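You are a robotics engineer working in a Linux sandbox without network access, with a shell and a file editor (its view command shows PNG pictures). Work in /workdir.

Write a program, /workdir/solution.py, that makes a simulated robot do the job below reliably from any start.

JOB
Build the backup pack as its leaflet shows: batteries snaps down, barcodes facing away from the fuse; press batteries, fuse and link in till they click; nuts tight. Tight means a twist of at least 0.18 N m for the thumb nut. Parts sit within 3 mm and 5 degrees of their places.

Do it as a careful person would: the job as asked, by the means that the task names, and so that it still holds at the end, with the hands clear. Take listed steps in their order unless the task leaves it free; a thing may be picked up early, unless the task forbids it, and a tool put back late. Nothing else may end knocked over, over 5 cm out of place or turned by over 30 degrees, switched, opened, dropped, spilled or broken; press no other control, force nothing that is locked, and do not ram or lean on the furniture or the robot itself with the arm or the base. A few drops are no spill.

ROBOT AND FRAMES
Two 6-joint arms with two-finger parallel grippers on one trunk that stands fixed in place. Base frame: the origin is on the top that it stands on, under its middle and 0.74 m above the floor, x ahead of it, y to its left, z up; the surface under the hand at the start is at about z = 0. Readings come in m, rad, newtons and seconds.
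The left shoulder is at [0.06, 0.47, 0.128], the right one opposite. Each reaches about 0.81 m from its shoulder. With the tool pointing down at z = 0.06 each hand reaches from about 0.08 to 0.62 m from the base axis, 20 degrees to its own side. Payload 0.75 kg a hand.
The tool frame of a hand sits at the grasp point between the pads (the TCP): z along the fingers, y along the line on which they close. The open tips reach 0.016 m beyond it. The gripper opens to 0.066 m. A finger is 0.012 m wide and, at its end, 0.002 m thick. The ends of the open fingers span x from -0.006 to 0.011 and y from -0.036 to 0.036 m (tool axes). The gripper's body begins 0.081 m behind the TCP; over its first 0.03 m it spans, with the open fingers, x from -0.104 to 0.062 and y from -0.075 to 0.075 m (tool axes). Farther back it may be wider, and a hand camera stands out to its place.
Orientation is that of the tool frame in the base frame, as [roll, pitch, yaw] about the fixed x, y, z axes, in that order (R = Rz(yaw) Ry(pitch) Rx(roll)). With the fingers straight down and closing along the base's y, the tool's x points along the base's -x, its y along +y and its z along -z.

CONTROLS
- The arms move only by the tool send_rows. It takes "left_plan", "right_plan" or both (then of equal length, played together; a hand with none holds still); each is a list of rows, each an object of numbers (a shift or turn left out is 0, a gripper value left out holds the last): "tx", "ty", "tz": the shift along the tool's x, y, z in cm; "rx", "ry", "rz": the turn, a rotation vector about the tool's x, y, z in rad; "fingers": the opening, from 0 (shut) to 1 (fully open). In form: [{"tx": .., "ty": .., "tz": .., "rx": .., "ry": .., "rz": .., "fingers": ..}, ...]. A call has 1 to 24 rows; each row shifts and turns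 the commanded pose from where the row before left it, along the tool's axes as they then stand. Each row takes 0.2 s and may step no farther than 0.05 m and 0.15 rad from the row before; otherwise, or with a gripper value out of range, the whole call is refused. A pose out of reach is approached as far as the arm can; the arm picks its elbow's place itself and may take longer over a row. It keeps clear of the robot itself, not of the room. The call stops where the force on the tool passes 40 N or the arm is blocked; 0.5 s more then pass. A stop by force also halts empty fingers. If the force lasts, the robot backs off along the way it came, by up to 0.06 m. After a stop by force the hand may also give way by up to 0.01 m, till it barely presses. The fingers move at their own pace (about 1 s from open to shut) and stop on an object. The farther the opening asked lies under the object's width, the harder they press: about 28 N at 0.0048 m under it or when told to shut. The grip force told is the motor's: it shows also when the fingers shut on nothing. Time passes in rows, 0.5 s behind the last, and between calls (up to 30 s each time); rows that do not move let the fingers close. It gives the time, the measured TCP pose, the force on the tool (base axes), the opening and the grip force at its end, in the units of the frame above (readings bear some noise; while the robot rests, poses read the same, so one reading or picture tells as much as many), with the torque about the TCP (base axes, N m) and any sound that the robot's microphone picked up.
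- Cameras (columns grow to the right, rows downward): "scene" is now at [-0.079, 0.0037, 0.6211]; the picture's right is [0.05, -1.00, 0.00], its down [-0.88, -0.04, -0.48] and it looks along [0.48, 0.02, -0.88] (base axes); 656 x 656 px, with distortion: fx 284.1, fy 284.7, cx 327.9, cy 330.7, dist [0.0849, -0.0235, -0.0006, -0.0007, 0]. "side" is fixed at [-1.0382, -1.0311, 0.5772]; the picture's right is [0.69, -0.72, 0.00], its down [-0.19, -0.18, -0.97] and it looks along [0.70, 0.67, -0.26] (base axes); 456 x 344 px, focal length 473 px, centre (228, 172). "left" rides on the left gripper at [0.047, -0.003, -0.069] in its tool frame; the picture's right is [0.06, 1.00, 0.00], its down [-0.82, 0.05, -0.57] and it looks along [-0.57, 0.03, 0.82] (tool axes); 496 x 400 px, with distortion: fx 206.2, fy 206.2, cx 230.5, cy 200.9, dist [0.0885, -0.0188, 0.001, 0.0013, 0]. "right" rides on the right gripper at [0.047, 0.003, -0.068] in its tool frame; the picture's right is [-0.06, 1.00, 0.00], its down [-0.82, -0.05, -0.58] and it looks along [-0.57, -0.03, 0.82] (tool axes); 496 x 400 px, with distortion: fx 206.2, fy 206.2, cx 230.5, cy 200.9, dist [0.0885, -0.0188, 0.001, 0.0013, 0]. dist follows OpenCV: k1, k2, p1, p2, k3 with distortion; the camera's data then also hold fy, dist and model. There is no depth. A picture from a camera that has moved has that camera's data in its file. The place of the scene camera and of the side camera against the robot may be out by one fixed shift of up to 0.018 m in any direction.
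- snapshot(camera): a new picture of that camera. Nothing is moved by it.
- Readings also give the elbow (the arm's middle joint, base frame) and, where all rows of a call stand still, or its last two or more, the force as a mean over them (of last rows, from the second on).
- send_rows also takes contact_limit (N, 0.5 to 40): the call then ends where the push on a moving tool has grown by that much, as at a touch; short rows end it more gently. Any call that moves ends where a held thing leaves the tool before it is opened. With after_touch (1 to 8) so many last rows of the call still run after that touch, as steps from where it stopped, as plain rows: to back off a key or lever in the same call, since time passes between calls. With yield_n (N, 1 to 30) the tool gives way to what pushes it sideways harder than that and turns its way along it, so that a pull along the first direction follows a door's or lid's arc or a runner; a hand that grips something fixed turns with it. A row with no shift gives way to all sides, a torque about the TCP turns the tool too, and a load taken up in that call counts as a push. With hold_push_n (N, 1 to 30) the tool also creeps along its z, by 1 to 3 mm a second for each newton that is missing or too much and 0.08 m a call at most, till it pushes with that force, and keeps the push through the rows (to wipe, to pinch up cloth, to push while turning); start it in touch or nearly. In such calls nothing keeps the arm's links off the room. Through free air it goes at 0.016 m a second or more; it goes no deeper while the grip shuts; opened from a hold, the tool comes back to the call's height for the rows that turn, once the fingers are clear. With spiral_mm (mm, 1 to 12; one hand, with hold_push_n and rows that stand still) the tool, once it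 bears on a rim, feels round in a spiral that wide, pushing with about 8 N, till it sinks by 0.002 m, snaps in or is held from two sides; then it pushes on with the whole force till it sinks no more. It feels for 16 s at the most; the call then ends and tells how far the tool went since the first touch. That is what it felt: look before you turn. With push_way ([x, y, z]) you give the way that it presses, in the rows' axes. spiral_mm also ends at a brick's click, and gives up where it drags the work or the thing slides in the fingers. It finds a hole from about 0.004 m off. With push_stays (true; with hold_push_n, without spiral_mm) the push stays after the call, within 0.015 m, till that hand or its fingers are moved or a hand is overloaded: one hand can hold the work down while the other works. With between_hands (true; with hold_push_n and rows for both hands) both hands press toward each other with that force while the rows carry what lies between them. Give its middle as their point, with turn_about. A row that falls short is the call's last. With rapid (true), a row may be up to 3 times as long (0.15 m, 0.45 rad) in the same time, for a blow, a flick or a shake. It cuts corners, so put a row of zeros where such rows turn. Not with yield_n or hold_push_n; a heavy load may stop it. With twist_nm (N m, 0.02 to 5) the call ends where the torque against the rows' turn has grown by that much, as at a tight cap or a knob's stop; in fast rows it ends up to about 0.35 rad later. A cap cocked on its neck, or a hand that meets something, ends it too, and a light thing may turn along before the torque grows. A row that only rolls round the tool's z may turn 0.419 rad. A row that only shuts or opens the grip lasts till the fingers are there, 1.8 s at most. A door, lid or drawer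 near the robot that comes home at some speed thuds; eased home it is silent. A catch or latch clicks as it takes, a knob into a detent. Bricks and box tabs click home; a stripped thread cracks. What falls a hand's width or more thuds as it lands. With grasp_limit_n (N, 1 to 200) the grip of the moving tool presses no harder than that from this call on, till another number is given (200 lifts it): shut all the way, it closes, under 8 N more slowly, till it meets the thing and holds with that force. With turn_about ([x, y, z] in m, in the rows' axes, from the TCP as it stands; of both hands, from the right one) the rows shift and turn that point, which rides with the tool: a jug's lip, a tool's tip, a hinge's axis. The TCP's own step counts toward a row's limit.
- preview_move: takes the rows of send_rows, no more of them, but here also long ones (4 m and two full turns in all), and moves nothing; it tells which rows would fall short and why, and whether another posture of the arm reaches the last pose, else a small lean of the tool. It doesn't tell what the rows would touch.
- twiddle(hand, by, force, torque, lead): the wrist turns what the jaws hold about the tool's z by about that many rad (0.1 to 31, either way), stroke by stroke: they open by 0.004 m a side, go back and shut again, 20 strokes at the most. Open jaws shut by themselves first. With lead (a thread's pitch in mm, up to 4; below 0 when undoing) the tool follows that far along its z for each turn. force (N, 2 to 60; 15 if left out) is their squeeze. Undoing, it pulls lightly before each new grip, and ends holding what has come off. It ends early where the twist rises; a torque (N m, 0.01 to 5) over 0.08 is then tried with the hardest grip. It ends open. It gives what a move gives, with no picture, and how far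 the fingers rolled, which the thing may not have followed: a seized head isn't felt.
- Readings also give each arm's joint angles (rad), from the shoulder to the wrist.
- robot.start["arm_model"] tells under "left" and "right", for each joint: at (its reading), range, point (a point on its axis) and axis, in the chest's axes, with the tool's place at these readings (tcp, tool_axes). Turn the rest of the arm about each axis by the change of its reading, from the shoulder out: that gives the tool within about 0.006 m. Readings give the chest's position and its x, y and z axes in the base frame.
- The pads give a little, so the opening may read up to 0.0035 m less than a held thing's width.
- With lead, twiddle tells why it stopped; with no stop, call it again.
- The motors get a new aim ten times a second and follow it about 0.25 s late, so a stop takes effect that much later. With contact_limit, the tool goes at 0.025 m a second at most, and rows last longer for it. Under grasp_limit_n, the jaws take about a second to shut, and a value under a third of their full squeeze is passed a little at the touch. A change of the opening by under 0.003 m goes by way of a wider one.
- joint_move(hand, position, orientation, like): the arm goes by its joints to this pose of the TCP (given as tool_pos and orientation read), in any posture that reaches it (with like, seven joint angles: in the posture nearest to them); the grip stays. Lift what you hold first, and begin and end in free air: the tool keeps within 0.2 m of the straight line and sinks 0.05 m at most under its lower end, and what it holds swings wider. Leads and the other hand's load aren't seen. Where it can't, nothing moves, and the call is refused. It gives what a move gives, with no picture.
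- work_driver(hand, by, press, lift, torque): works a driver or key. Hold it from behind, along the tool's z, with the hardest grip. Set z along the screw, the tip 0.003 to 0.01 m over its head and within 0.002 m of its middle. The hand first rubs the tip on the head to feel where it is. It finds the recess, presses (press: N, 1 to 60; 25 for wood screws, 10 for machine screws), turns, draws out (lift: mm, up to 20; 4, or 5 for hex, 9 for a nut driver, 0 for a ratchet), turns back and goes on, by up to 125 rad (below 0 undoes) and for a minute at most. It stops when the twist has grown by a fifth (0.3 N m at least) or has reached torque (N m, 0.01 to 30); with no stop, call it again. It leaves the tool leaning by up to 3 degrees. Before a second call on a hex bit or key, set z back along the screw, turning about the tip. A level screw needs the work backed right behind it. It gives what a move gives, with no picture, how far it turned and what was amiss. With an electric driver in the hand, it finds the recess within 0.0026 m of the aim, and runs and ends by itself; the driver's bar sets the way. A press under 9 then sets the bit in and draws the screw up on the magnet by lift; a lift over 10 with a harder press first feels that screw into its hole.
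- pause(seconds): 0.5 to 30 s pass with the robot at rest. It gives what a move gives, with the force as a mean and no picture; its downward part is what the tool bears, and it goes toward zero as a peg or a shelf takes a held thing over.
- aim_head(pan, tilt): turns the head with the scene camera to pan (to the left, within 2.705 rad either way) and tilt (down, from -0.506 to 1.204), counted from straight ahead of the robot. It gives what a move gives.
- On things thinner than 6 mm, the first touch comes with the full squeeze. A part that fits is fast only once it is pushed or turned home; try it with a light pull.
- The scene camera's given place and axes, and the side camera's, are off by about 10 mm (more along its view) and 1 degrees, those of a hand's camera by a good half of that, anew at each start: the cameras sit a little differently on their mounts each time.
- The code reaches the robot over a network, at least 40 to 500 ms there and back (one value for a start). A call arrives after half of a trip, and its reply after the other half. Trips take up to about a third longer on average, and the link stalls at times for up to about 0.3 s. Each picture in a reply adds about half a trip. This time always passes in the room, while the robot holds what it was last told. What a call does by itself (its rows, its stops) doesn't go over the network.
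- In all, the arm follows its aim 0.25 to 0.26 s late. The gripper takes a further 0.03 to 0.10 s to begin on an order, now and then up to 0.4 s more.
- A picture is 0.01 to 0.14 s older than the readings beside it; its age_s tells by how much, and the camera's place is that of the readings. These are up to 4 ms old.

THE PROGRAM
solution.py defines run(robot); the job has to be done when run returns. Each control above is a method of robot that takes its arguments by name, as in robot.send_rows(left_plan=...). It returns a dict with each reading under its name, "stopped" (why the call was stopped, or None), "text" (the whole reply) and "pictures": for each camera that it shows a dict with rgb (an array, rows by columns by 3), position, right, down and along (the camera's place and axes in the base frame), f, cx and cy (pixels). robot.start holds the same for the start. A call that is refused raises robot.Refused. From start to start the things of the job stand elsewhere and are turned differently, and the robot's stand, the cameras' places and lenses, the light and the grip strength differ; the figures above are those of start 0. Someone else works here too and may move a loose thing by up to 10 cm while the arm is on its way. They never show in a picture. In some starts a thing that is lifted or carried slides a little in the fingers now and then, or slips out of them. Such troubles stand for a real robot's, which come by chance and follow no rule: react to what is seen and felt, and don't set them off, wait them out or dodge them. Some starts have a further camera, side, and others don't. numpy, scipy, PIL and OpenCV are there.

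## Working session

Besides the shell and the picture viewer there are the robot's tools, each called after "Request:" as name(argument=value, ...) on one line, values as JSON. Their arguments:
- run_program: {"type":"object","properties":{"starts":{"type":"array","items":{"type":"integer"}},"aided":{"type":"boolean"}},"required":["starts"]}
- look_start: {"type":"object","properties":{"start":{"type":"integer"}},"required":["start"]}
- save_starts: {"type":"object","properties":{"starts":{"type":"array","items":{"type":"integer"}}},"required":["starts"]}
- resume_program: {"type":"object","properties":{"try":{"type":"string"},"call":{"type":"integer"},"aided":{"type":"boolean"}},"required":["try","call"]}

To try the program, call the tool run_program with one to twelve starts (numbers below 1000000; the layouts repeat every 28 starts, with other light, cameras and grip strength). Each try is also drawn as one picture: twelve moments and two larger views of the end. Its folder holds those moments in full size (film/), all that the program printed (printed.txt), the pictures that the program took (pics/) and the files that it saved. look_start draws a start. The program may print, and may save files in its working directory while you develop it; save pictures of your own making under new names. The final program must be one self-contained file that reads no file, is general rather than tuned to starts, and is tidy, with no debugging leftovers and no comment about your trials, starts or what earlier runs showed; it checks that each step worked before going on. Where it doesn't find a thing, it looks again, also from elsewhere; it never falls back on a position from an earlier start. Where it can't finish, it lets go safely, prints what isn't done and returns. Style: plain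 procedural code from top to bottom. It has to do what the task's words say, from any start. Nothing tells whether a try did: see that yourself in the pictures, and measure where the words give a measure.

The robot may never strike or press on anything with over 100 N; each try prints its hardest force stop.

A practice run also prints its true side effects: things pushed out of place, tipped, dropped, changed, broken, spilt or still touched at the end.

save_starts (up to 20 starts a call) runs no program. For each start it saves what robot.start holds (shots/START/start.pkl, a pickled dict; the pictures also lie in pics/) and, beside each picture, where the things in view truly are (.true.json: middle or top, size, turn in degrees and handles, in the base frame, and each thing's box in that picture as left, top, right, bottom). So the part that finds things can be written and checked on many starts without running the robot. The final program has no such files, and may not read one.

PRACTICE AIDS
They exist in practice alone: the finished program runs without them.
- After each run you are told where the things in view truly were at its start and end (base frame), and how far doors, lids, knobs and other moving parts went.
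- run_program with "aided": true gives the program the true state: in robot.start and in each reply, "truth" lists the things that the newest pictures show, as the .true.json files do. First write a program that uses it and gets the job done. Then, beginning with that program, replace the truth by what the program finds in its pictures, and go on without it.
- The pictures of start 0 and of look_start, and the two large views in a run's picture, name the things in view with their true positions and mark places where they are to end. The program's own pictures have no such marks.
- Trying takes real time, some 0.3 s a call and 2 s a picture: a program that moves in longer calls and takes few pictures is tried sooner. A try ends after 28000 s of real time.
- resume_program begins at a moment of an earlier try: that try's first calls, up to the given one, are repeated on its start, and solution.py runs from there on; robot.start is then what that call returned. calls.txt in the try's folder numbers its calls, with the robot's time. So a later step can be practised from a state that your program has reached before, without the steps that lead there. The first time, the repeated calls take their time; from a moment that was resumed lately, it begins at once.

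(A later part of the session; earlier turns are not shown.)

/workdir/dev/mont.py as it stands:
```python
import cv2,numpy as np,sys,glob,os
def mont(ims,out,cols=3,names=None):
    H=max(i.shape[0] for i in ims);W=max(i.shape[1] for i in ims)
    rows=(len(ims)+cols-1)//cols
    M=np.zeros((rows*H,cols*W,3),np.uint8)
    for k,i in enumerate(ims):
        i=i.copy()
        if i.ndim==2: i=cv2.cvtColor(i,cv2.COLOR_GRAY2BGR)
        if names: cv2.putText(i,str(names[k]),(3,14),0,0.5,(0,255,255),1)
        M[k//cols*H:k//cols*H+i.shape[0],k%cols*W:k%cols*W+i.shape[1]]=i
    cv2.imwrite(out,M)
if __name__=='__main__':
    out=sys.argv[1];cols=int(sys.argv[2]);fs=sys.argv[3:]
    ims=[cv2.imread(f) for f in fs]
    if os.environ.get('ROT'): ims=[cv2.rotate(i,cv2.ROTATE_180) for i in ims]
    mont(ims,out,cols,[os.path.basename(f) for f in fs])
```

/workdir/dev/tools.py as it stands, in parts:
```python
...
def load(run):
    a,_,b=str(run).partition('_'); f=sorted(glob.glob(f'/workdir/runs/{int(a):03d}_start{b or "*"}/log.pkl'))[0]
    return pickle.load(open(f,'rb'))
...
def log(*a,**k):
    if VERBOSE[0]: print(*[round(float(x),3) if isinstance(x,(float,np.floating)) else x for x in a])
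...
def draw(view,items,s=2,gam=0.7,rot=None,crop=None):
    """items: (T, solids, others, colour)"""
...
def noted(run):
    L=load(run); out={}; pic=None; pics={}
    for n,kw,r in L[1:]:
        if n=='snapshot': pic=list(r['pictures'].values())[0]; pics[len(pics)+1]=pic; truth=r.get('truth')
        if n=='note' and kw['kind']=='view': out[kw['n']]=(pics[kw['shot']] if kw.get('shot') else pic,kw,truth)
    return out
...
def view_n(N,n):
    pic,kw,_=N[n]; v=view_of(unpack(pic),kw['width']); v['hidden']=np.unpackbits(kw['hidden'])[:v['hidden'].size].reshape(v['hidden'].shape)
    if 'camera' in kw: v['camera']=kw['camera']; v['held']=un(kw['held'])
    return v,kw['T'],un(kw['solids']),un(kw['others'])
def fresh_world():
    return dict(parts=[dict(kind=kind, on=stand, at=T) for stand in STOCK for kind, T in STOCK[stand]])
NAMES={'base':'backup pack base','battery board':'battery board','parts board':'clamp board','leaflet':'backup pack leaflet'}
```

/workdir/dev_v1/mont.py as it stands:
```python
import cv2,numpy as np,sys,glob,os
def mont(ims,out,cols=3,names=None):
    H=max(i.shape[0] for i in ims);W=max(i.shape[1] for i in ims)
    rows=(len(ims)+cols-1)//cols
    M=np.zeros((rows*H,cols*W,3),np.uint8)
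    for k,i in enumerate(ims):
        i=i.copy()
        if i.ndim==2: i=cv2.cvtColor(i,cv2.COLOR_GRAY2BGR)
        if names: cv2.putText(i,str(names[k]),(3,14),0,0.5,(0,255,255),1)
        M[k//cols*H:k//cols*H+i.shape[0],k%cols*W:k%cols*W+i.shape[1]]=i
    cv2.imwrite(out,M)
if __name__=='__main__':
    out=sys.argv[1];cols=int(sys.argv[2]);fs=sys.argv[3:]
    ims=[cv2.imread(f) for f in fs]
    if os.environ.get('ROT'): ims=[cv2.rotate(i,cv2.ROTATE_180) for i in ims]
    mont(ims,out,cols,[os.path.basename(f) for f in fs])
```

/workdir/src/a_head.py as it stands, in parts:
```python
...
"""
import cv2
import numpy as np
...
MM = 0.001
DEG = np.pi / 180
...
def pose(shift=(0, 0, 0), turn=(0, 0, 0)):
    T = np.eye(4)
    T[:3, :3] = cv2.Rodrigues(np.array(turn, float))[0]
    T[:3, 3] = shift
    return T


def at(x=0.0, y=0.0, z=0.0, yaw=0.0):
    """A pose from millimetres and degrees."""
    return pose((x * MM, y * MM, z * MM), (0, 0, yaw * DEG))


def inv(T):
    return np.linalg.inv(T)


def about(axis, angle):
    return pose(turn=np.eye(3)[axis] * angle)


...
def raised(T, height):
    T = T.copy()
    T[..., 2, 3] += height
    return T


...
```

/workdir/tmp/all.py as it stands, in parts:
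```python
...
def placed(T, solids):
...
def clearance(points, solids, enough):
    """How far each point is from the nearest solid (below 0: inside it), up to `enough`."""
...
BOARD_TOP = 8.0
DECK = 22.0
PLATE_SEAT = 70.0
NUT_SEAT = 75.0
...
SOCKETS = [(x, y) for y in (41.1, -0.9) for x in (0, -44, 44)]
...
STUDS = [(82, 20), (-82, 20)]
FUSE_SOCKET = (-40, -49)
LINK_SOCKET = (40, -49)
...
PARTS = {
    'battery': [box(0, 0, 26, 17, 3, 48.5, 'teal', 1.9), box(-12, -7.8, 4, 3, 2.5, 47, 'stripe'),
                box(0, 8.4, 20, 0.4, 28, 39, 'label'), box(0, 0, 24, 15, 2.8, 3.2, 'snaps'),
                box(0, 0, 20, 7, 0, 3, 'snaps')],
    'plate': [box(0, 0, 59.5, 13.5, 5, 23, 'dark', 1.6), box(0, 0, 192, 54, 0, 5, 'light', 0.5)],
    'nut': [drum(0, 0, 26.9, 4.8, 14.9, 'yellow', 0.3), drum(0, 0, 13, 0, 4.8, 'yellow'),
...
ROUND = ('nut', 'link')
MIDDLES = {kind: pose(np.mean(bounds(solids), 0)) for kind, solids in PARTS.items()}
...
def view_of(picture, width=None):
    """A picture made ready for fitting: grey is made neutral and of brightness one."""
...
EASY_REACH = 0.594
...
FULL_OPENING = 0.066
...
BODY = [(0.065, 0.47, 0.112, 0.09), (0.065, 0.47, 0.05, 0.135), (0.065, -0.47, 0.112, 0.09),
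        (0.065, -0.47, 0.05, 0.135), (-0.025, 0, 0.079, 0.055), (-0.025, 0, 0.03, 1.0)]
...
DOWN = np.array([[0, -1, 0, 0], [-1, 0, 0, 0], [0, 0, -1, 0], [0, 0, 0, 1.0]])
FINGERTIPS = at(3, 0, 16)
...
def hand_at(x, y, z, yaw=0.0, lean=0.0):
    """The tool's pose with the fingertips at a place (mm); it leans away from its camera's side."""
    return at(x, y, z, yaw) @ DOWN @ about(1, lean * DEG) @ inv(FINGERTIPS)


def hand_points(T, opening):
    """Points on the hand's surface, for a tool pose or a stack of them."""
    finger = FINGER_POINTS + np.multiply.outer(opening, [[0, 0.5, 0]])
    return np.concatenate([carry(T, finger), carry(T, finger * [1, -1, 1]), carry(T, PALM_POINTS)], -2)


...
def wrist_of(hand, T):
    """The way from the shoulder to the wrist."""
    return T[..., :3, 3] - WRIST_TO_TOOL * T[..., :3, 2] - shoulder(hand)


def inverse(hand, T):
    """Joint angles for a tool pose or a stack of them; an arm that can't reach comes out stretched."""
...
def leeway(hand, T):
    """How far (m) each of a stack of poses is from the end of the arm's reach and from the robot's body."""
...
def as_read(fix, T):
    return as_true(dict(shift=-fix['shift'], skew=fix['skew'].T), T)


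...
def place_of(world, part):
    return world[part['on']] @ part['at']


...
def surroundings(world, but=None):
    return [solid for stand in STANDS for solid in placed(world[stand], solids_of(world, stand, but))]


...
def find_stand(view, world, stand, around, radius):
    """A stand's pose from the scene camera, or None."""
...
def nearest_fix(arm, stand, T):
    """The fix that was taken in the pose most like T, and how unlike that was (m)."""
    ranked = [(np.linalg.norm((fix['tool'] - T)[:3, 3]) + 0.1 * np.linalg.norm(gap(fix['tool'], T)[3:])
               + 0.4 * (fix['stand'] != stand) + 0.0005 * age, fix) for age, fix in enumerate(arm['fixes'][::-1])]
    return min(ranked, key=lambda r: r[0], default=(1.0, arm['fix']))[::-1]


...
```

View /workdir/tmp/m.png

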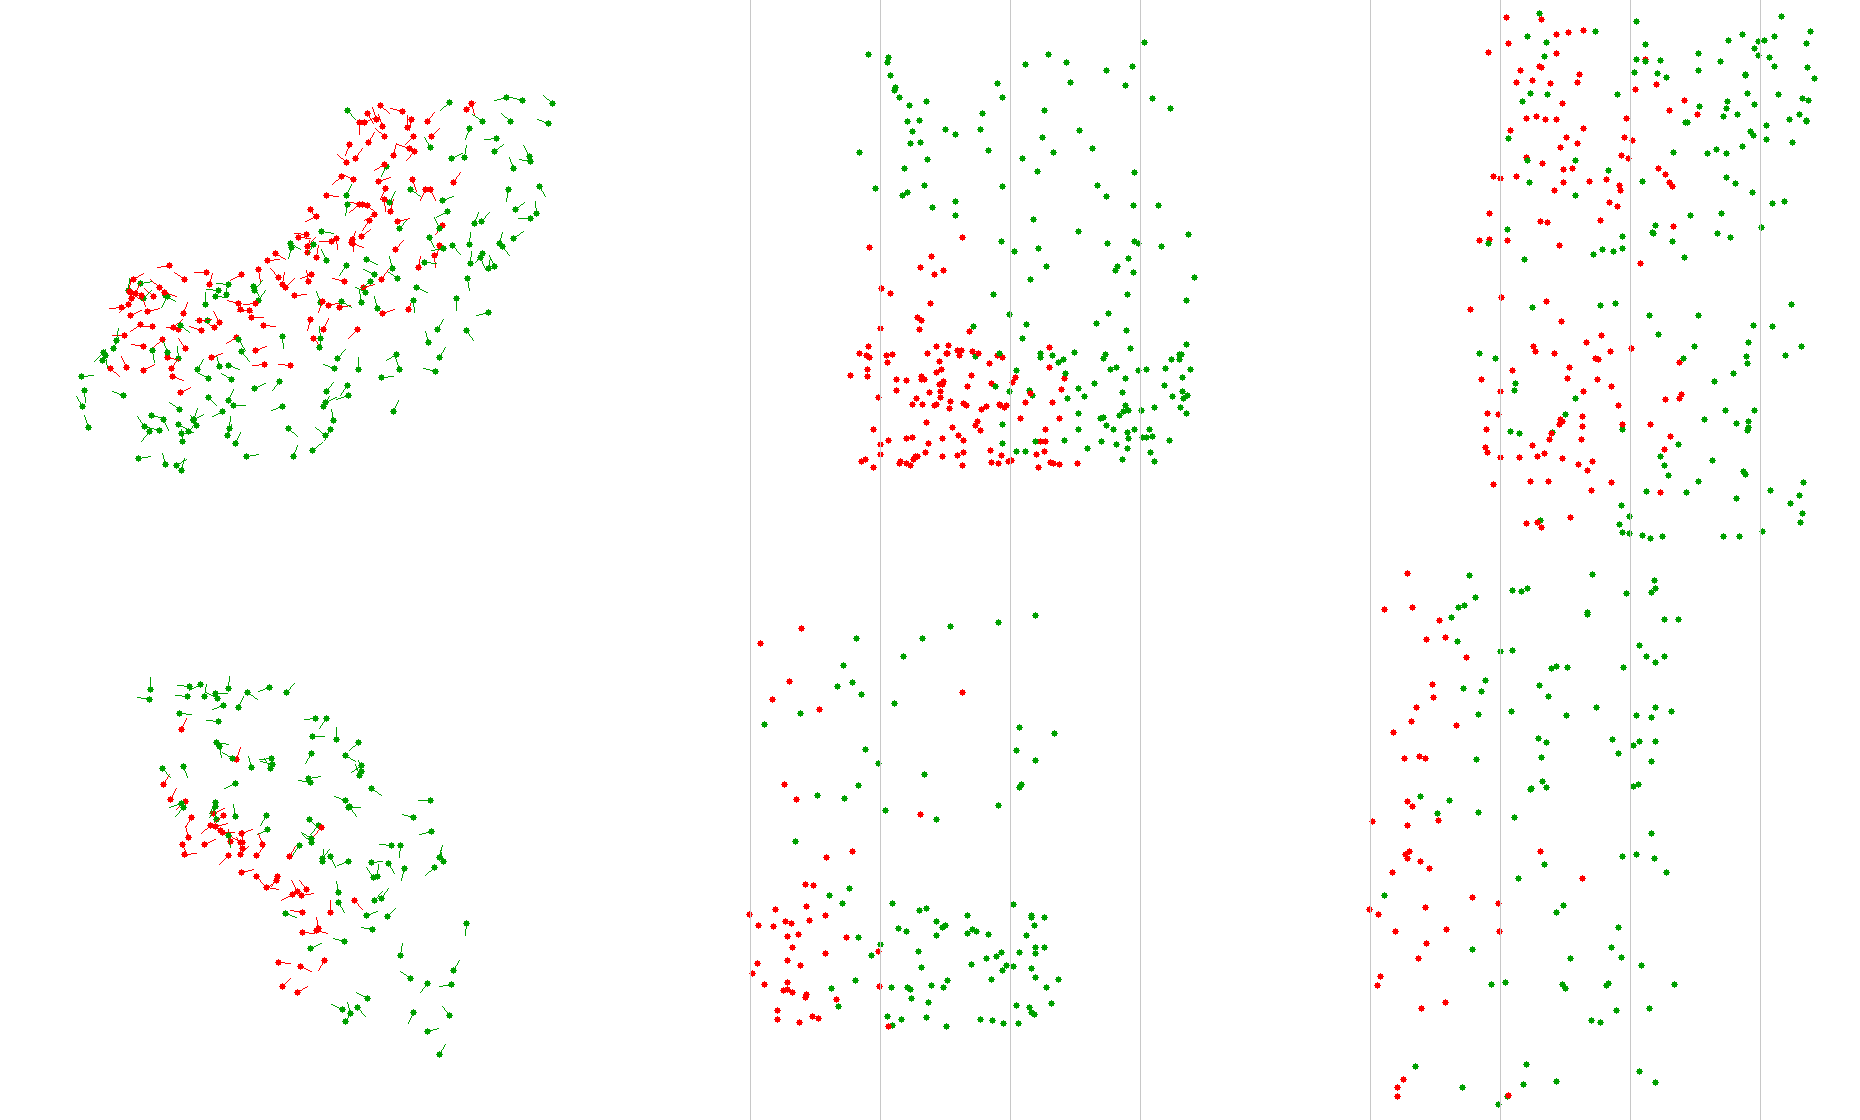

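```bash
cd /workdir/dev; grep -E "part (fuse|link)|held (fuse|link)" ../runs/021_start0/log.txt ../runs/020*/log.txt| cut -c1-100; python3 - <<'E'
from tools import *
ims=[]
N=noted('21_0')
for n in (2,13,7,15):
    v=view_n(N,n)[0]; ims.append(draw(v,[],s=1.6,crop=(100,60,400,300)))
mont(ims,'/workdir/tmp/m.png',2,['a','b','c','d'])
E
```

```text
../runs/021_start0/log.txt:  14   17.5 [002] part link 0.979 45 [-0.33 -0.02 -0.03 -0.1  -0.13  0.01
../runs/021_start0/log.txt:  16   19.4 [004] part link 0.953 60 [-0.11 -0.08 -0.05 -0.29 -0.16  0.09
../runs/021_start0/log.txt:  21   24.6 [005] held link 0.683 29 [-0.18 -0.09  0.38  0.03 -0.17 -0.01
../runs/021_start0/log.txt:  40   69.8 [012] part fuse 0.999 68 [0.01 0.07 0.01 0.11 0.02 0.01]
../runs/021_start0/log.txt:  45   75.2 [013] held fuse 0.999 75 [-0.13 -0.02 -0.12 -0.05  0.49  0.13
```

View /workdir/tmp/m.png

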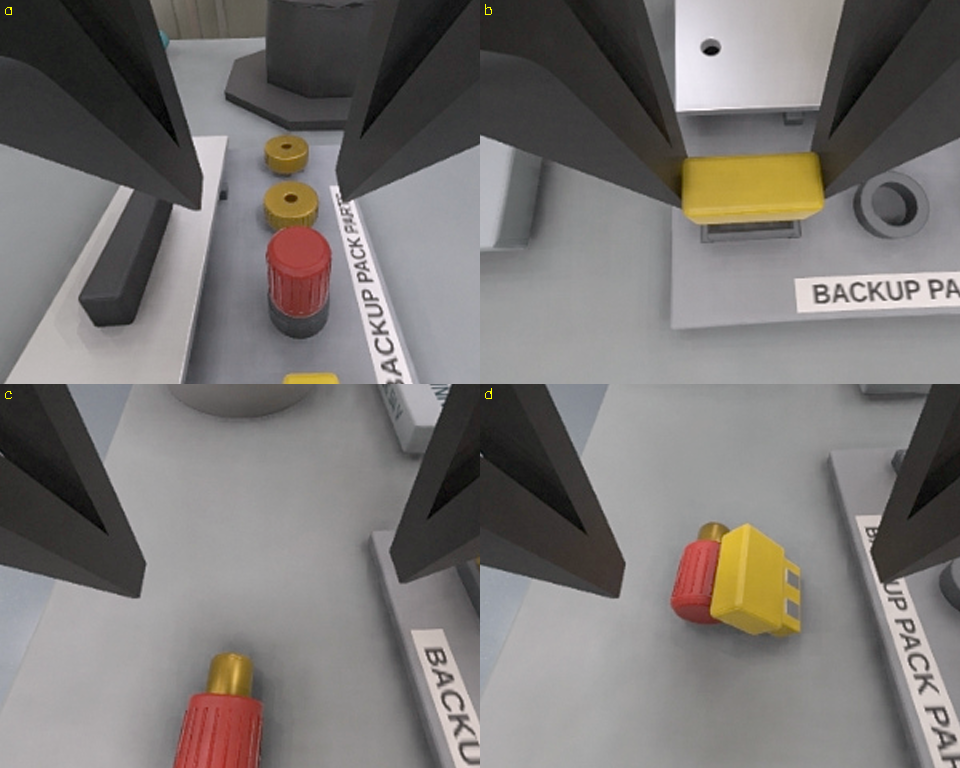

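```bash
cd /workdir; cat > src/i_plan.py <<'E'


# ---------------------------------------------------------------- choosing a hand and a grasp

CLEAR_HEIGHT = 0.105
STEEPEST_LEAN = 54 * DEG
# Ways to hold a part: the axis along which the fingers close, its width there, heights for the pads (mm), and a cost.
GRIPS = {
    'battery': [(0, 26.1, (33, 40, 26, 14), 0), (1, 16.9, (33, 40, 26, 14), 0.7), (2, 48.5, (24,), 2)],
    'plate': [(0, 59.6, (12,), 0), (1, 13.5, (12,), 1.5)],
    'nut': [(0, 27, (7.5, 10), 0), (2, 14.9, (7.5,), 2)],
    'fuse': [(1, 13.9, (21, 27), 0), (0, 32, (21, 27), 0.5), (2, 34, (17,), 2)],
    'link': [(0, 22, (22, 29), 0), (2, 37, (18.5,), 2)],
}
# How far the fingertips go past the pads' height, how much wider than the part they open (mm), and a cost.
MANNERS = [(3, 10, 0), (3, 6, 1.5), (-1.5, 7, 2.5)]
# The grasp in which a nut turns on the tool's own axis.
TURNING_GRASP = hand_at(0, 0, 3.5) @ at(3)
# Flat spots on the stands where a part can be put down and grasped anew (mm).
SPOTS = {'base': [(3, -44, DECK), (80, -40, DECK), (-82, -40, DECK)],
         'battery board': [(x, -52, BOARD_TOP) for x in (-60, 0, 60)],
         'parts board': [(0, 33, BOARD_TOP), (-77, 33, BOARD_TOP), (45, -32, BOARD_TOP)]}
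COST_OF_A_CARRY = 5.0


def grasps_of(kind):
    """All grasps of a kind of part, each with the tool's pose in the part's frame."""
    grasps = []
    for yaw in range(0, 360, 45 if kind in ROUND else 180):
        if kind == 'nut':
            grasps.append((at(yaw=yaw) @ TURNING_GRASP, 27, 37, 0, True))
        for axis, width, heights, cost in GRIPS[kind]:
            closing = [np.eye(4), about(2, np.pi / 2), about(1, np.pi / 2)][axis]
            for (rank, height), (depth, spare, extra) in product(enumerate(heights), MANNERS):
                grasps += [(at(z=height) @ closing @ hand_at(0, 0, 0, yaw, lean) @ at(z=depth), width,
                            min(width + spare, FULL_OPENING / MM), cost + 0.4 * rank + extra, kind != 'nut')
                           for lean in np.arange(-180, 180, 7.5) if axis < 2 or yaw % 180 == 0]
    poses, widths, openings, costs, for_seat = (np.array(column) for column in zip(*grasps))
    free = clearance(hand_points(poses, openings * MM), PARTS[kind], 0.005).min(1) > 0.002
    return dict(at=poses[free], width=widths[free] * MM, opening=openings[free] * MM, cost=costs[free],
                for_seat=for_seat[free])


GRASPS = {kind: grasps_of(kind) for kind in PARTS}


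def backed(T, height):
    """Tool poses drawn up by a height, between the fingers' planes."""
    up = np.array([0, 0, 1]) - T[..., :3, 1] * T[..., 2:3, 1]
    T = T.copy()
    T[..., :3, 3] += up / up[..., 2:] * np.asarray(height)[..., None]
    return T


def aloft(T, load=1.0):
    """Tool poses drawn up till the hand, and a load whose lowest point is at that height, clear everything."""
    lowest = np.minimum(hand_points(T, FULL_OPENING)[..., 2].min(-1), load)
    return backed(T, np.maximum(CLEAR_HEIGHT - lowest, 0))


def corners_of(kind, T):
    return np.concatenate([solid['points'] + sign * solid['edge'] * np.array([0, 0, 1])
                           for solid in placed(T, PARTS[kind][:2] + PARTS[kind][-1:]) for sign in (1, -1)])


def lean_of(T):
    return np.arccos(np.clip(-T[..., 2, 2], -1, 1))


def hand_costs(arm, stand, goals, openings, solids, load=1.0, spare=0.0):
    """How hard it is to bring a hand down to each of some poses (inf where it can't be done)."""
    costs = np.full(len(goals), np.inf)
    fix = nearest_fix(arm, stand, pose(goals[:, :3, 3].mean(0)) @ at(yaw=-90) @ DOWN)[0]
    which = np.flatnonzero((lean_of(goals) < STEEPEST_LEAN) & (np.abs(goals[:, 2, 1]) < 0.5)
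                           & (np.linalg.norm(wrist_of(arm['hand'], as_read(fix, goals)), axis=1) < EASY_REACH))
    if len(which) == 0:
        return costs
    margin = np.minimum(*(leeway(arm['hand'], as_read(fix, T)) for T in (goals[which], aloft(goals[which], load))))
    which, margin = which[margin > 0], margin[margin > 0]
    free = np.full(len(which), 0.01)
    for height in (0, 0.012, 0.03, 0.06):
        if len(which) == 0:
            return costs
        points = hand_points(backed(goals[which], height), openings[which])
        free = np.minimum(free, np.minimum(clearance(points, solids, 0.01 + spare), points[..., 2]).min(1) - spare)
        which, margin, free = (values[free > 0.001] for values in (which, margin, free))
    costs[which] = ((lean_of(goals[which]) / (35 * DEG)) ** 2 + (goals[which, 2, 1] / 0.25) ** 2
                    + 3 * np.exp(-margin / 0.005) + 3 * np.exp((0.001 - free) / 0.0015))
    return costs


def rests_for(world, part, solids, lying):
    """Free places on the stands where a part can stand, or lie on a side."""
    kind = part['kind']
    turns = [about(0, np.pi / 2), about(0, -np.pi / 2)][:1 if kind != 'battery' else 2] if lying else [np.eye(4)]
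    rests = []
    for stand, turn in product(SPOTS, turns):
        T = turn @ inv(MIDDLES[kind])
        T = raised(T, -corners_of(kind, T)[:, 2].min() + (lying and kind == 'battery') * 0.0019)
        for spot, yaw in product(SPOTS[stand], range(0, 360, 45)):
            rest = at(*spot, yaw) @ T
            points = corners_of(kind, world[stand] @ rest) + [0, 0, 0.004]
            points = np.concatenate([points, (points + points.mean(0)) / 2])
            if kind != 'plate' and clearance(points, solids, 0.005).min() > 0.0035:
                rests.append(dict(stand=stand, at=rest, seat=False, cost=0.0))
    return rests


def seats_for(part, seat):
    """A seat, and the same one turned where the part is alike that way round."""
    step = 45 if part['kind'] in ROUND else 360 if part['kind'] == 'battery' else 180
    return [dict(stand='base', at=seat @ at(yaw=yaw), seat=True, cost=1.5 * (yaw != 0 and part['kind'] != 'nut'))
            for yaw in range(0, 360, step)]


def grasp_costs(arm, world, part, place, solids):
    """For each grasp of a part, how hard it is to take it from a place or put it there."""
    grasps = GRASPS[part['kind']]
    T = world[place['stand']] @ place['at']
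    goals = T @ grasps['at']
    costs = hand_costs(arm, place['stand'], goals, grasps['opening'], solids, corners_of(part['kind'], T)[:, 2].min())
    if place['seat']:
        costs += np.where(grasps['for_seat'], 1.5 * (lean_of(goals) / (30 * DEG)) ** 4 + 0.2 * goals[:, 0, 0], np.inf)
    for hand, failed in part['failures']:
        unlike = np.linalg.norm((goals - failed)[:, :3] * [0.04, 0.04, 0.04, 1], axis=(1, 2))
        costs += 5 * (hand == arm['hand']) * np.exp(-(unlike / 0.02) ** 2)
    return costs + grasps['cost'] / 2 + place['cost']


def plan(world, arms, part, seat):
    """The first carry of the easiest way to get a part to its seat: the arm, the grasp and where it goes.

    Where one grasp can't do it, the way leads over rests at which the part is grasped anew.
    """
    solids = surroundings(world, part)
    places = [dict(stand=part['on'], at=part['at'], seat=False, cost=0.0)] + seats_for(part, seat)
    costs = np.zeros((0, len(arms) * len(GRASPS[part['kind']]['at'])), np.float32)
    for lying, good_enough in ((None, 13), (False, 27), (True, np.inf)):
        if lying is not None:
            places += rests_for(world, part, solids, lying)
        added = [np.concatenate([grasp_costs(arm, world, part, place, solids) for arm in arms])
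                 for place in places[len(costs):]]
        costs = np.concatenate([costs, np.reshape(added, (-1, costs.shape[1]))], dtype=np.float32)
        carries = np.array([(costs[:, np.isfinite(row)] + row[np.isfinite(row)]).min(1, initial=np.inf) for row in costs])
        carries += COST_OF_A_CARRY
        to_go = np.where([place['seat'] for place in places], 0, np.inf)
        for _ in range(4):
            to_go = np.minimum(to_go, (carries + to_go).min(1))
        if to_go[0] < good_enough:
            break
    else:
        return None
    goal = np.argmin(carries[0] + to_go)
    arm, k = divmod(np.argmin(costs[0] + costs[goal]), costs.shape[1] // len(arms))
    grasp = {name: values[k] for name, values in GRASPS[part['kind']].items()}
    log('plan', part['kind'], arms[arm]['hand'], 'total', to_go[0], 'first', carries[0, goal], places[goal]['stand'], 'SEAT' if places[goal]['seat'] else 'rest', places[goal]['at'][:3, 3] / MM, 'w', grasp['width'] / MM, grasp['opening'] / MM, 'tip', (grasp['at'] @ FINGERTIPS)[:3, 3] / MM, 'lean', lean_of(place_of(world, part) @ grasp['at']) / DEG, lean_of(places[goal]['at'] @ grasp['at']) / DEG)
    return arms[arm], grasp, places[goal]
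E
sed -i 's/^import cv2$/from itertools import product\n\nimport cv2/' src/a_head.py
cat > dev/t1.py <<'E'
from tools import *
import tools
def true_world(s):
    world=fresh_world(); st=pickle.load(open(f'/workdir/shots/{s}/start.pkl','rb')); tr={}
    for f in glob.glob(f'/workdir/shots/{s}/pics/*.true.json'): tr.update({t['name']:t for t in json.load(open(f))['things']})
    view=view_of(st['pictures']['scene'])
    ROUGH={'base': (0.16, 0.0), 'battery board': (0.16, 0.28), 'parts board': (0.16, -0.24),'leaflet':(0.29,0.05)}
    off=None
    for stand,(x,y) in ROUGH.items():
        t=tr.get(NAMES[stand])
        if t is None or off is None: T=find_stand(view,world,stand,pose((x,y,0),(0,0,-90*DEG)),0.13)
        if t is not None:
            W=pose((*t['centre'][:2],0),(0,0,t['yaw']*DEG))@at(0,-96.5*(stand=='leaflet'))
            if off is None: off=W@inv(T)
        else: W=off@T
        world[stand]=W
    for p in world['parts']: p['failures']=[]
    return world
def worlds():
    f='/workdir/tmp/worlds.pkl'
    if not os.path.exists(f): pickle.dump([true_world(s) for s in range(28)],open(f,'wb'))
    return pickle.load(open(f,'rb'))
def fake_arms(shift=(0,0,0)):
    return [dict(hand=h,fix=dict(shift=np.array(shift,float),skew=np.eye(3)),fixes=[]) for h in('left','right')]
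def steps(world):
    P=world['parts']
    return [(p,at(*s,DECK)) for p,s in zip(P[:6],SOCKETS)]+[(P[6],at(0,20,PLATE_SEAT)),(P[7],at(*STUDS[0],NUT_SEAT)),(P[8],at(*STUDS[1],NUT_SEAT)),(P[9],at(*FUSE_SOCKET,DECK)),(P[10],at(*LINK_SOCKET,DECK))]
def simulate(world,arms,part,seat):
    o=[]
    for k in range(6):
        r=plan(world,arms,part,seat)
        if r is None: o.append('NONE'); break
        arm,g,pl=r
        o.append('%s%d/%d:%d,%d'%(arm['hand'][0],g['width']/MM,round((g['opening']-g['width'])/MM),round(lean_of(place_of(world,part)@g['at'])/DEG),round(lean_of(pl['at']@g['at'])/DEG)))
        part.update(on=pl['stand'],at=pl['at'])
        if pl['seat']: break
    part.update(on='base',at=seat)
    return '>'.join(o)
if __name__=='__main__':
    print({k:len(g['at']) for k,g in GRASPS.items()})
    rng=np.random.default_rng(0)
    for s,world in enumerate(worlds()):
        t0=time.time(); arms=fake_arms()
        for p in world['parts'][:6]: p['at']=p['at']@at(yaw=180*rng.integers(2))
        print(s,' '.join(simulate(world,arms,p,seat) for p,seat in steps(world)),'%.0fs'%(time.time()-t0),flush=True)
E
cd dev; time python3 -c "import tools"; python3 t1.py
```

```text
{'battery': 2592, 'plate': 130, 'nut': 2600, 'fuse': 1440, 'link': 2592}
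0 l26/10:0,0 l26/10:8,8 l26/10:0,0 l26/10:8,8 l16/7:23,23 l26/10:0,0 r59/6:0,0 r27/10:0,0 r27/10:15,15>l27/10:0,0 r13/10:0,0 r22/10:0,0 12s
1 l26/10:0,0 l26/10:8,8 l26/10:8,8 l26/10:0,0 l16/10:15,15 l26/10:0,0 r59/6:0,0 r27/10:0,0 r27/10:15,15>l27/10:0,0 r13/10:0,0 r22/10:0,0 15s
2 l26/10:0,0 l26/10:0,0 l26/10:0,0 l26/10:0,0 l16/10:15,15 l26/10:0,0 r59/6:0,0 r27/10:0,0 r27/10:15,15>l27/10:0,0 r13/10:0,0 r22/10:0,0 12s
3 l26/10:0,0 l26/10:8,8 l26/10:0,0 l26/10:0,0 l16/10:23,23 l26/10:0,0 r59/6:0,0 r27/10:0,0 r27/10:8,8>l27/10:0,0 r32/10:0,0 r22/10:0,0 12s
4 l26/10:0,0 l26/10:8,8 l26/10:0,0 l26/10:0,0 l16/10:15,15 l26/10:0,0 r59/6:0,0 r27/10:0,0 r27/10:15,15>l27/10:0,0 r13/10:0,0 r22/10:0,0 15s
5 l26/10:0,0 l16/10:8,8 l26/10:0,0 l26/10:0,0 l16/10:15,15 l26/10:0,0 r59/6:0,0 r27/10:0,0 r27/10:15,15>l27/10:0,0 r32/10:0,0 r22/10:0,0 14s
6 l26/10:0,0 l26/10:8,8 l26/10:8,8 l26/10:0,0 l16/10:15,15 l26/10:8,8 r59/6:0,0 r27/10:0,0 r27/10:0,0 r13/10:0,0 r22/10:0,0 5s
7 l26/10:0,0 l26/10:8,8 l16/10:8,8 l26/10:8,8 NONE l26/10:8,8 r59/6:0,0 r27/10:0,0 r27/10:15,15>r27/10:0,0 r32/10:0,0 r22/10:0,0 19s
8 l26/10:0,0 l26/10:8,8 l16/10:8,8 l26/10:0,0 l16/10:8,8 l26/10:8,8 r59/6:0,0 r27/10:0,0 r27/10:15,15>l27/10:0,0 r13/10:0,0 r22/10:0,0 14s
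9 l26/10:0,0 l26/10:8,8 l26/10:0,0 l26/10:0,0 l16/10:15,15 l26/10:0,0 r59/6:0,0 r27/10:0,0 r27/10:15,15>l27/10:0,0 r13/10:8,8 r22/10:0,0 12s
10 l26/10:0,0 l26/10:0,0 l26/10:0,0 l26/10:0,0 l16/10:15,15 l26/10:0,0 r59/6:0,0 r27/10:0,0 r27/10:8,8>l27/10:0,0 r13/10:8,8 r22/10:0,0 15s
11 l26/10:0,0 l16/10:8,8 l26/10:0,0 l26/10:8,8 NONE l26/10:0,0 r59/6:0,0 r27/10:0,0 r27/10:8,8>l27/10:0,0 r13/10:15,15 r22/10:0,0 23s
12 l26/10:0,0 l26/10:8,8 l26/10:0,0 l26/10:8,8 NONE l26/10:0,0 r59/6:0,0 r27/10:0,0 r27/10:15,15>l27/10:0,0 r13/10:0,0 r22/10:0,0 21s
13 l26/10:0,0 l26/10:8,8 l26/10:0,0 l26/10:0,0 l16/10:15,15 l26/10:0,0 r59/6:0,0 r27/10:0,0 r27/10:15,15>l27/10:0,0 r32/10:0,0 r22/10:0,0 13s
14 l26/10:0,0 l26/10:0,0 l26/10:7,8 l26/10:0,0 l16/10:15,15 l26/10:0,0 r59/6:0,0 r27/10:0,0 r27/10:15,15>l27/10:0,0 r32/10:0,0 r22/10:0,0 13s
15 l26/10:0,0 l26/10:8,8 l26/10:0,0 l26/10:0,0 l16/10:15,15 l26/10:0,0 r59/6:0,0 r27/10:0,0 r27/10:7,8>l27/10:0,0 r13/10:7,8 r22/10:0,0 14s
16 l26/10:0,0 l26/10:8,8 l16/10:8,8 l26/10:0,0 l16/10:15,15 l26/10:8,8 r59/6:0,0 r27/10:0,0 r27/10:15,15>r27/10:0,0 r32/10:0,0 r22/10:0,0 13s
17 l26/10:0,0 l26/10:8,8 l26/10:8,8 l26/10:0,0 l16/10:23,23 l26/10:0,0 r59/6:0,0 r27/10:0,0 r27/10:15,15>l27/10:0,0 r13/10:0,0 r22/10:0,0 15s
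18 l26/10:0,0 l26/10:8,8 l26/10:0,0 l26/10:8,8 NONE l26/10:0,0 r59/6:0,0 r27/10:0,0 r27/10:0,0>l27/10:0,0 r13/10:8,8 r22/10:0,0 21s
19 l26/10:0,0 l26/10:8,8 l16/10:8,8 l26/10:0,0 l16/7:23,23 l16/10:8,8 r59/6:0,0 r27/10:0,0 r27/10:0,0 r13/10:0,0 r22/10:0,0 5s
20 l26/10:0,0 l26/10:15,15 l26/10:0,0 l16/10:0,0 NONE l26/10:0,0 r59/6:0,0 r27/10:0,0 r27/10:8,8>l27/10:0,0 r13/10:8,8 r22/10:0,0 20s
21 l26/10:0,0 l26/10:8,8 l26/10:0,0 l26/10:0,0 l16/10:23,23 l26/10:0,0 r59/6:0,0 r27/10:0,0 r27/10:15,15>l27/10:0,0 r32/10:0,0 r22/10:0,0 14s
22 l26/10:0,0 l26/10:8,8 l26/10:0,0 l26/10:0,0 l16/10:15,15 l26/10:0,0 r59/6:0,0 r27/10:0,0 r27/10:15,15>l27/10:0,0 r13/10:0,0 r22/10:0,0 14s
23 l26/10:0,0 l26/10:8,8 l26/10:0,0 l26/10:0,0 l16/10:30,30 l26/10:0,0 r59/6:0,0 r27/10:0,0 r27/10:15,15>l27/10:0,0 r32/10:0,0 r22/10:0,0 13s
24 l26/10:0,0 l26/10:8,8 l16/10:8,8 l26/10:0,0 l16/10:15,15 l16/10:8,8 r59/6:0,0 r27/10:0,0 r27/10:0,0 r13/10:0,0 r22/10:0,0 5s
25 l26/10:0,0 l26/10:15,15 l26/10:0,0 l26/10:8,8 l16/7:38,38>l26/10:0,0 l26/10:0,0 r59/6:0,0 r27/10:0,0 r27/10:15,15>l27/10:0,0 r13/10:0,0 r22/10:0,0 17s
26 l26/10:0,0 l26/10:15,15 l26/10:0,0 l26/10:8,8 l16/7:23,23 l26/10:0,0 r59/6:0,0 r27/10:0,0 r27/10:15,15>l27/10:0,0 r13/10:8,8 r22/10:0,0 9s
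27 l26/10:0,0 l26/10:0,0 l26/10:8,8 l26/10:0,0 l16/10:15,15 l26/10:0,0 r59/6:0,0 r27/10:0,0 r27/10:15,15>l27/10:0,0 r13/10:0,0 r22/10:0,0 15s
real	0m1.675s
user	0m2.142s
sys	0m0.124s
```

```bash
cd /workdir; python3 - <<'E'
p='/workdir/src/i_plan.py'; s=open(p).read()
a=s.index('# Ways to hold a part'); b=s.index('# How far the fingertips go past')
s=s[:a]+'''# Ways to hold a part: the axis along which the fingers close, its width there, a cost,
# and places for the pads (mm aside and up), the better ones first.
GRIPS = {
    'battery': [(0, 26.1, 0, [(0, 33), (0, 40), (0, 26), (0, 14)]),
                (1, 16.9, 0.7, [(0, 33), (0, 40), (8, 39), (-8, 39), (0, 26), (0, 14)]),
                (2, 48.5, 2, [(0, 24)])],
    'plate': [(0, 59.6, 0, [(0, 12)]), (1, 13.5, 1.5, [(0, 12), (15, 12), (-15, 12)])],
    'nut': [(0, 27, 0, [(0, 7.5), (0, 10)]), (2, 14.9, 2, [(0, 7.5)])],
    'fuse': [(1, 13.9, 0, [(0, 21), (0, 27), (9, 25), (-9, 25)]), (0, 32, 0.5, [(0, 21), (0, 27)]),
             (2, 34, 2, [(0, 17)])],
    'link': [(0, 22, 0, [(0, 22), (0, 29)]), (2, 37, 2, [(0, 18.5)])],
}
'''+s[b:]
s=s.replace("for axis, width, heights, cost in GRIPS[kind]:","for axis, width, cost, pads in GRIPS[kind]:")
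s=s.replace("for (rank, height), (depth, spare, extra) in product(enumerate(heights), MANNERS):","for (rank, (aside, up)), (depth, spare, extra) in product(enumerate(pads), MANNERS):")
s=s.replace("(at(z=height) @ closing","(at(aside, 0, up) @ closing")
open(p,'w').write(s)
E
cd dev; cat > t2.py <<'E'
from t1 import *
for s in (7,11,12,18,20,25,26):
    world=worlds()[s]; arm=fake_arms()[0]; st=steps(world)
    for p,seat in st[:4]: p.update(on='base',at=seat)
    p=st[4][0]; T=place_of(world,p); G=GRASPS['battery']; goals=T@G['at']; ok=(lean_of(goals)<STEEPEST_LEAN)&(np.abs(goals[:,2,1])<0.5)
    w=np.flatnonzero(ok); m=leeway('left',goals[w]); m2=leeway('left',aloft(goals[w],0.008)); pts=hand_points(goals[w],G['opening'][w]); c=clearance(pts,surroundings(world,p),0.01).min(1)
    print(s,'r',np.hypot(*(T[:2,3]-[0.065,0.47])).round(3))
    for k in np.argsort(-np.minimum(m,m2))[:3]:
        print('   ',G['width'][w[k]],(G['at'][w[k]]@FINGERTIPS)[:3,3]*1000,int(lean_of(goals[w[k]])/DEG),'m %.1f %.1f c %.1f'%(m[k]*1000,m2[k]*1000,c[k]*1000),inverse('left',goals[w[k]]),inverse('left',aloft(goals[w[k]],0.008)))
    print(simulate(world,fake_arms(),*st[4]))
E
python3 t2.py
```

```text
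7 r 0.133
    0.0169 [ 9.19 -0.   39.91] 52 m 6.0 41.2 c 10.0 [ 1.34  0.18  2.29 -0.23  1.56 -0.18] [ 1.34 -0.05  2.17 -0.25  1.91 -0.27]
    0.0169 [ 9.06 -0.   40.06] 45 m 5.4 49.1 c 10.0 [ 1.32  0.08  2.34 -0.22  1.49 -0.21] [ 1.32 -0.15  2.19 -0.23  1.85 -0.29]
    0.0169 [ 8.91 -0.   40.19] 37 m 4.9 49.8 c 10.0 [ 1.3  -0.03  2.39 -0.21  1.41 -0.24] [ 1.3  -0.24  2.22 -0.21  1.78 -0.32]
l16/10:23,23
11 r 0.127
    0.0169 [ 9.19 -0.   39.91] 52 m 7.8 38.4 c 10.0 [ 1.28  0.19  2.28 -0.16  1.58 -0.12] [ 1.28 -0.04  2.16 -0.17  1.92 -0.18]
    0.0169 [ 9.06 -0.   40.06] 45 m 7.1 47.4 c 10.0 [ 1.27  0.08  2.33 -0.15  1.51 -0.14] [ 1.27 -0.14  2.18 -0.16  1.86 -0.2 ]
    0.0169 [ 8.91 -0.   40.19] 37 m 6.5 49.8 c 10.0 [ 1.25 -0.03  2.38 -0.14  1.43 -0.16] [ 1.25 -0.23  2.21 -0.14  1.8  -0.22]
l16/10:15,15
12 r 0.126
    0.0169 [ 9.19 -0.   39.91] 52 m 3.2 39.9 c 10.0 [ 1.31  0.18  2.29 -0.2   1.57 -0.15] [ 1.31 -0.06  2.18 -0.21  1.91 -0.22]
    0.0169 [ 9.06 -0.   40.06] 45 m 2.6 48.7 c 10.0 [ 1.29  0.07  2.34 -0.19  1.49 -0.17] [ 1.29 -0.15  2.2  -0.19  1.86 -0.24]
    0.0169 [ 8.91 -0.   40.19] 37 m 2.0 49.8 c 10.0 [ 1.27 -0.04  2.4  -0.17  1.42 -0.2 ] [ 1.27 -0.25  2.23 -0.18  1.79 -0.27]
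l16/7:23,23
18 r 0.131
    0.0169 [ 9.19 -0.   39.91] 52 m 4.4 41.3 c 10.0 [ 1.33  0.18  2.3  -0.23  1.56 -0.18] [ 1.33 -0.06  2.18 -0.25  1.9  -0.27]
    0.0169 [ 9.06 -0.   40.06] 45 m 3.8 49.1 c 10.0 [ 1.31  0.07  2.34 -0.22  1.49 -0.21] [ 1.31 -0.15  2.2  -0.23  1.85 -0.29]
    0.0169 [ 9.06 -0.   40.06] 45 m 3.3 15.9 c 5.0 [ 1.3   0.05  2.35 -0.22  1.5   2.93] [ 1.3  -0.17  2.2  -0.23  1.86  2.84]
l16/10:23,23
20 r 0.126
    0.0169 [ 9.19 -0.   39.91] 52 m -1.1 41.4 c 10.0 [ 1.32  0.17  2.31 -0.23  1.56 -0.17] [ 1.32 -0.07  2.2  -0.24  1.9  -0.26]
    0.0169 [ 9.06 -0.   40.06] 45 m -1.7 49.1 c 10.0 [ 1.3   0.06  2.36 -0.21  1.48 -0.2 ] [ 1.3  -0.17  2.22 -0.22  1.85 -0.28]
    0.0169 [ 9.06 -0.   40.06] 45 m -1.8 14.6 c 5.0 [ 1.3   0.04  2.37 -0.22  1.5   2.94] [ 1.3  -0.19  2.22 -0.23  1.86  2.85]
NONE
25 r 0.132
    0.0169 [ 9.19 -0.   39.91] 52 m 9.2 39.5 c 10.0 [ 1.29  0.19  2.27 -0.2   1.58 -0.16] [ 1.29 -0.04  2.16 -0.21  1.92 -0.23]
    0.0169 [ 9.06 -0.   40.06] 45 m 8.6 48.6 c 10.0 [ 1.27  0.09  2.32 -0.19  1.5  -0.18] [ 1.27 -0.13  2.18 -0.19  1.86 -0.25]
    0.0169 [ 8.91 -0.   40.19] 37 m 8.0 49.8 c 10.0 [ 1.25 -0.02  2.38 -0.17  1.42 -0.2 ] [ 1.25 -0.23  2.21 -0.18  1.79 -0.27]
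l16/10:15,15
26 r 0.13
    0.0169 [ 9.19 -0.   39.91] 52 m 10.2 38.2 c 10.0 [ 1.28  0.2   2.27 -0.16  1.58 -0.13] [ 1.28 -0.03  2.15 -0.17  1.93 -0.19]
    0.0169 [ 9.06 -0.   40.06] 45 m 9.6 47.4 c 10.0 [ 1.27  0.09  2.32 -0.15  1.51 -0.15] [ 1.27 -0.13  2.18 -0.16  1.86 -0.2 ]
    0.0169 [ 8.91 -0.   40.19] 37 m 9.0 49.8 c 10.0 [ 1.25 -0.02  2.37 -0.14  1.43 -0.17] [ 1.25 -0.22  2.2  -0.15  1.8  -0.22]
l16/10:15,15
```

```bash
cd /workdir/dev; cat > t3.py <<'E'
from tools import *
import re
def body(T):
    points=hand_points(T,FULL_OPENING); m=[]
    for x,y,radius,height in BODY:
        m.append(np.maximum(np.hypot(points[...,0]-x,points[...,1]-y)-radius,points[...,2]-height).min(-1))
    return np.min(m,0)
for run in ['11_20','13_20','15_11','16_11','17_11','18_11','19_11','20_12','20_26','20_7','20_27','20_5']:
    try: L=load(run)
    except Exception as e: continue
    best=[]
    for n,kw,r in L[1:]:
        for h in('left','right'):
            if n=='send_rows' and h+'_plan' in kw:
                T=pose(r[h+'_tool_pos']); T[:3,:3]=Rotation.from_euler('xyz',r[h+'_orientation']).as_matrix()
                best.append((round(float(body(T))*1000,1),h[0],'short' in r['text']))
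    print(run,sorted(best)[:4],[b for b in best if b[2]][:4])
D=pickle.load(open('/workdir/runs/022_start0/prev.pkl','rb'))
T=np.array([d[1] for d in D]); ok=np.array(['every row' in d[4] for d in D]); m=body(T)*1000; w=np.array([d[2] for d in D])
near=np.arange(len(D))%6<4
tips=(T@FINGERTIPS)[:,2,3]
for name,sel in (('shoulder',near),('shoulder low, narrow',near&(tips<0.05)&(w<0.7)),('pole',~near)):
    print(name,[(lo,int((ok&sel&(m>lo)&(m<=lo+3)).sum()),int((sel&(m>lo)&(m<=lo+3)).sum())) for lo in range(-15,15,3)])
E
python3 t3.py
```

```text
11_20 [(93.7, 'l', False), (96.1, 'l', False), (96.3, 'l', False), (98.1, 'r', False)] []
13_20 [(2.2, 'l', False), (2.4, 'l', False), (2.8, 'l', False), (3.2, 'l', False)] []
15_11 [(-6.9, 'l', True), (-6.7, 'l', True), (0.7, 'l', False), (3.3, 'l', False)] [(-6.7, 'l', True), (-6.9, 'l', True)]
16_11 [(-2.6, 'l', False), (-2.3, 'l', False), (-1.7, 'l', False), (-1.7, 'l', False)] []
17_11 [(32.6, 'r', False), (32.9, 'r', False), (32.9, 'r', False), (33.0, 'r', False)] []
18_11 [(74.0, 'r', False), (74.0, 'r', False), (74.0, 'r', False), (74.0, 'r', False)] []
19_11 [(5.5, 'r', False), (6.1, 'r', False), (17.2, 'r', False), (24.9, 'r', False)] []
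20_12 [(-1.7, 'l', False), (-1.4, 'l', False), (-0.0, 'l', False), (0.1, 'l', False)] []
20_26 [(-1.5, 'l', False), (-1.4, 'l', False), (2.3, 'l', False), (2.8, 'l', False)] []
20_7 [(-5.2, 'l', False), (-5.0, 'l', False), (-4.9, 'l', False), (-3.9, 'l', False)] []
20_27 [(4.8, 'r', False), (5.4, 'r', False), (14.0, 'l', False), (15.5, 'l', False)] []
20_5 [(31.8, 'l', False), (31.9, 'l', False), (32.0, 'l', False), (33.5, 'l', False)] [(105.6, 'l', True), (100.6, 'l', True)]
shoulder [(-15, 0, 16), (-12, 1, 23), (-9, 0, 14), (-6, 8, 16), (-3, 13, 23), (0, 17, 19), (3, 14, 15), (6, 18, 18), (9, 22, 22), (12, 15, 15)]
shoulder low, narrow [(-15, 0, 4), (-12, 0, 12), (-9, 0, 6), (-6, 7, 12), (-3, 9, 12), (0, 8, 10), (3, 6, 6), (6, 5, 5), (9, 8, 8), (12, 5, 5)]
pole [(-15, 4, 17), (-12, 2, 9), (-9, 1, 9), (-6, 4, 7), (-3, 12, 17), (0, 9, 11), (3, 10, 11), (6, 7, 7), (9, 11, 11), (12, 14, 14)]
```

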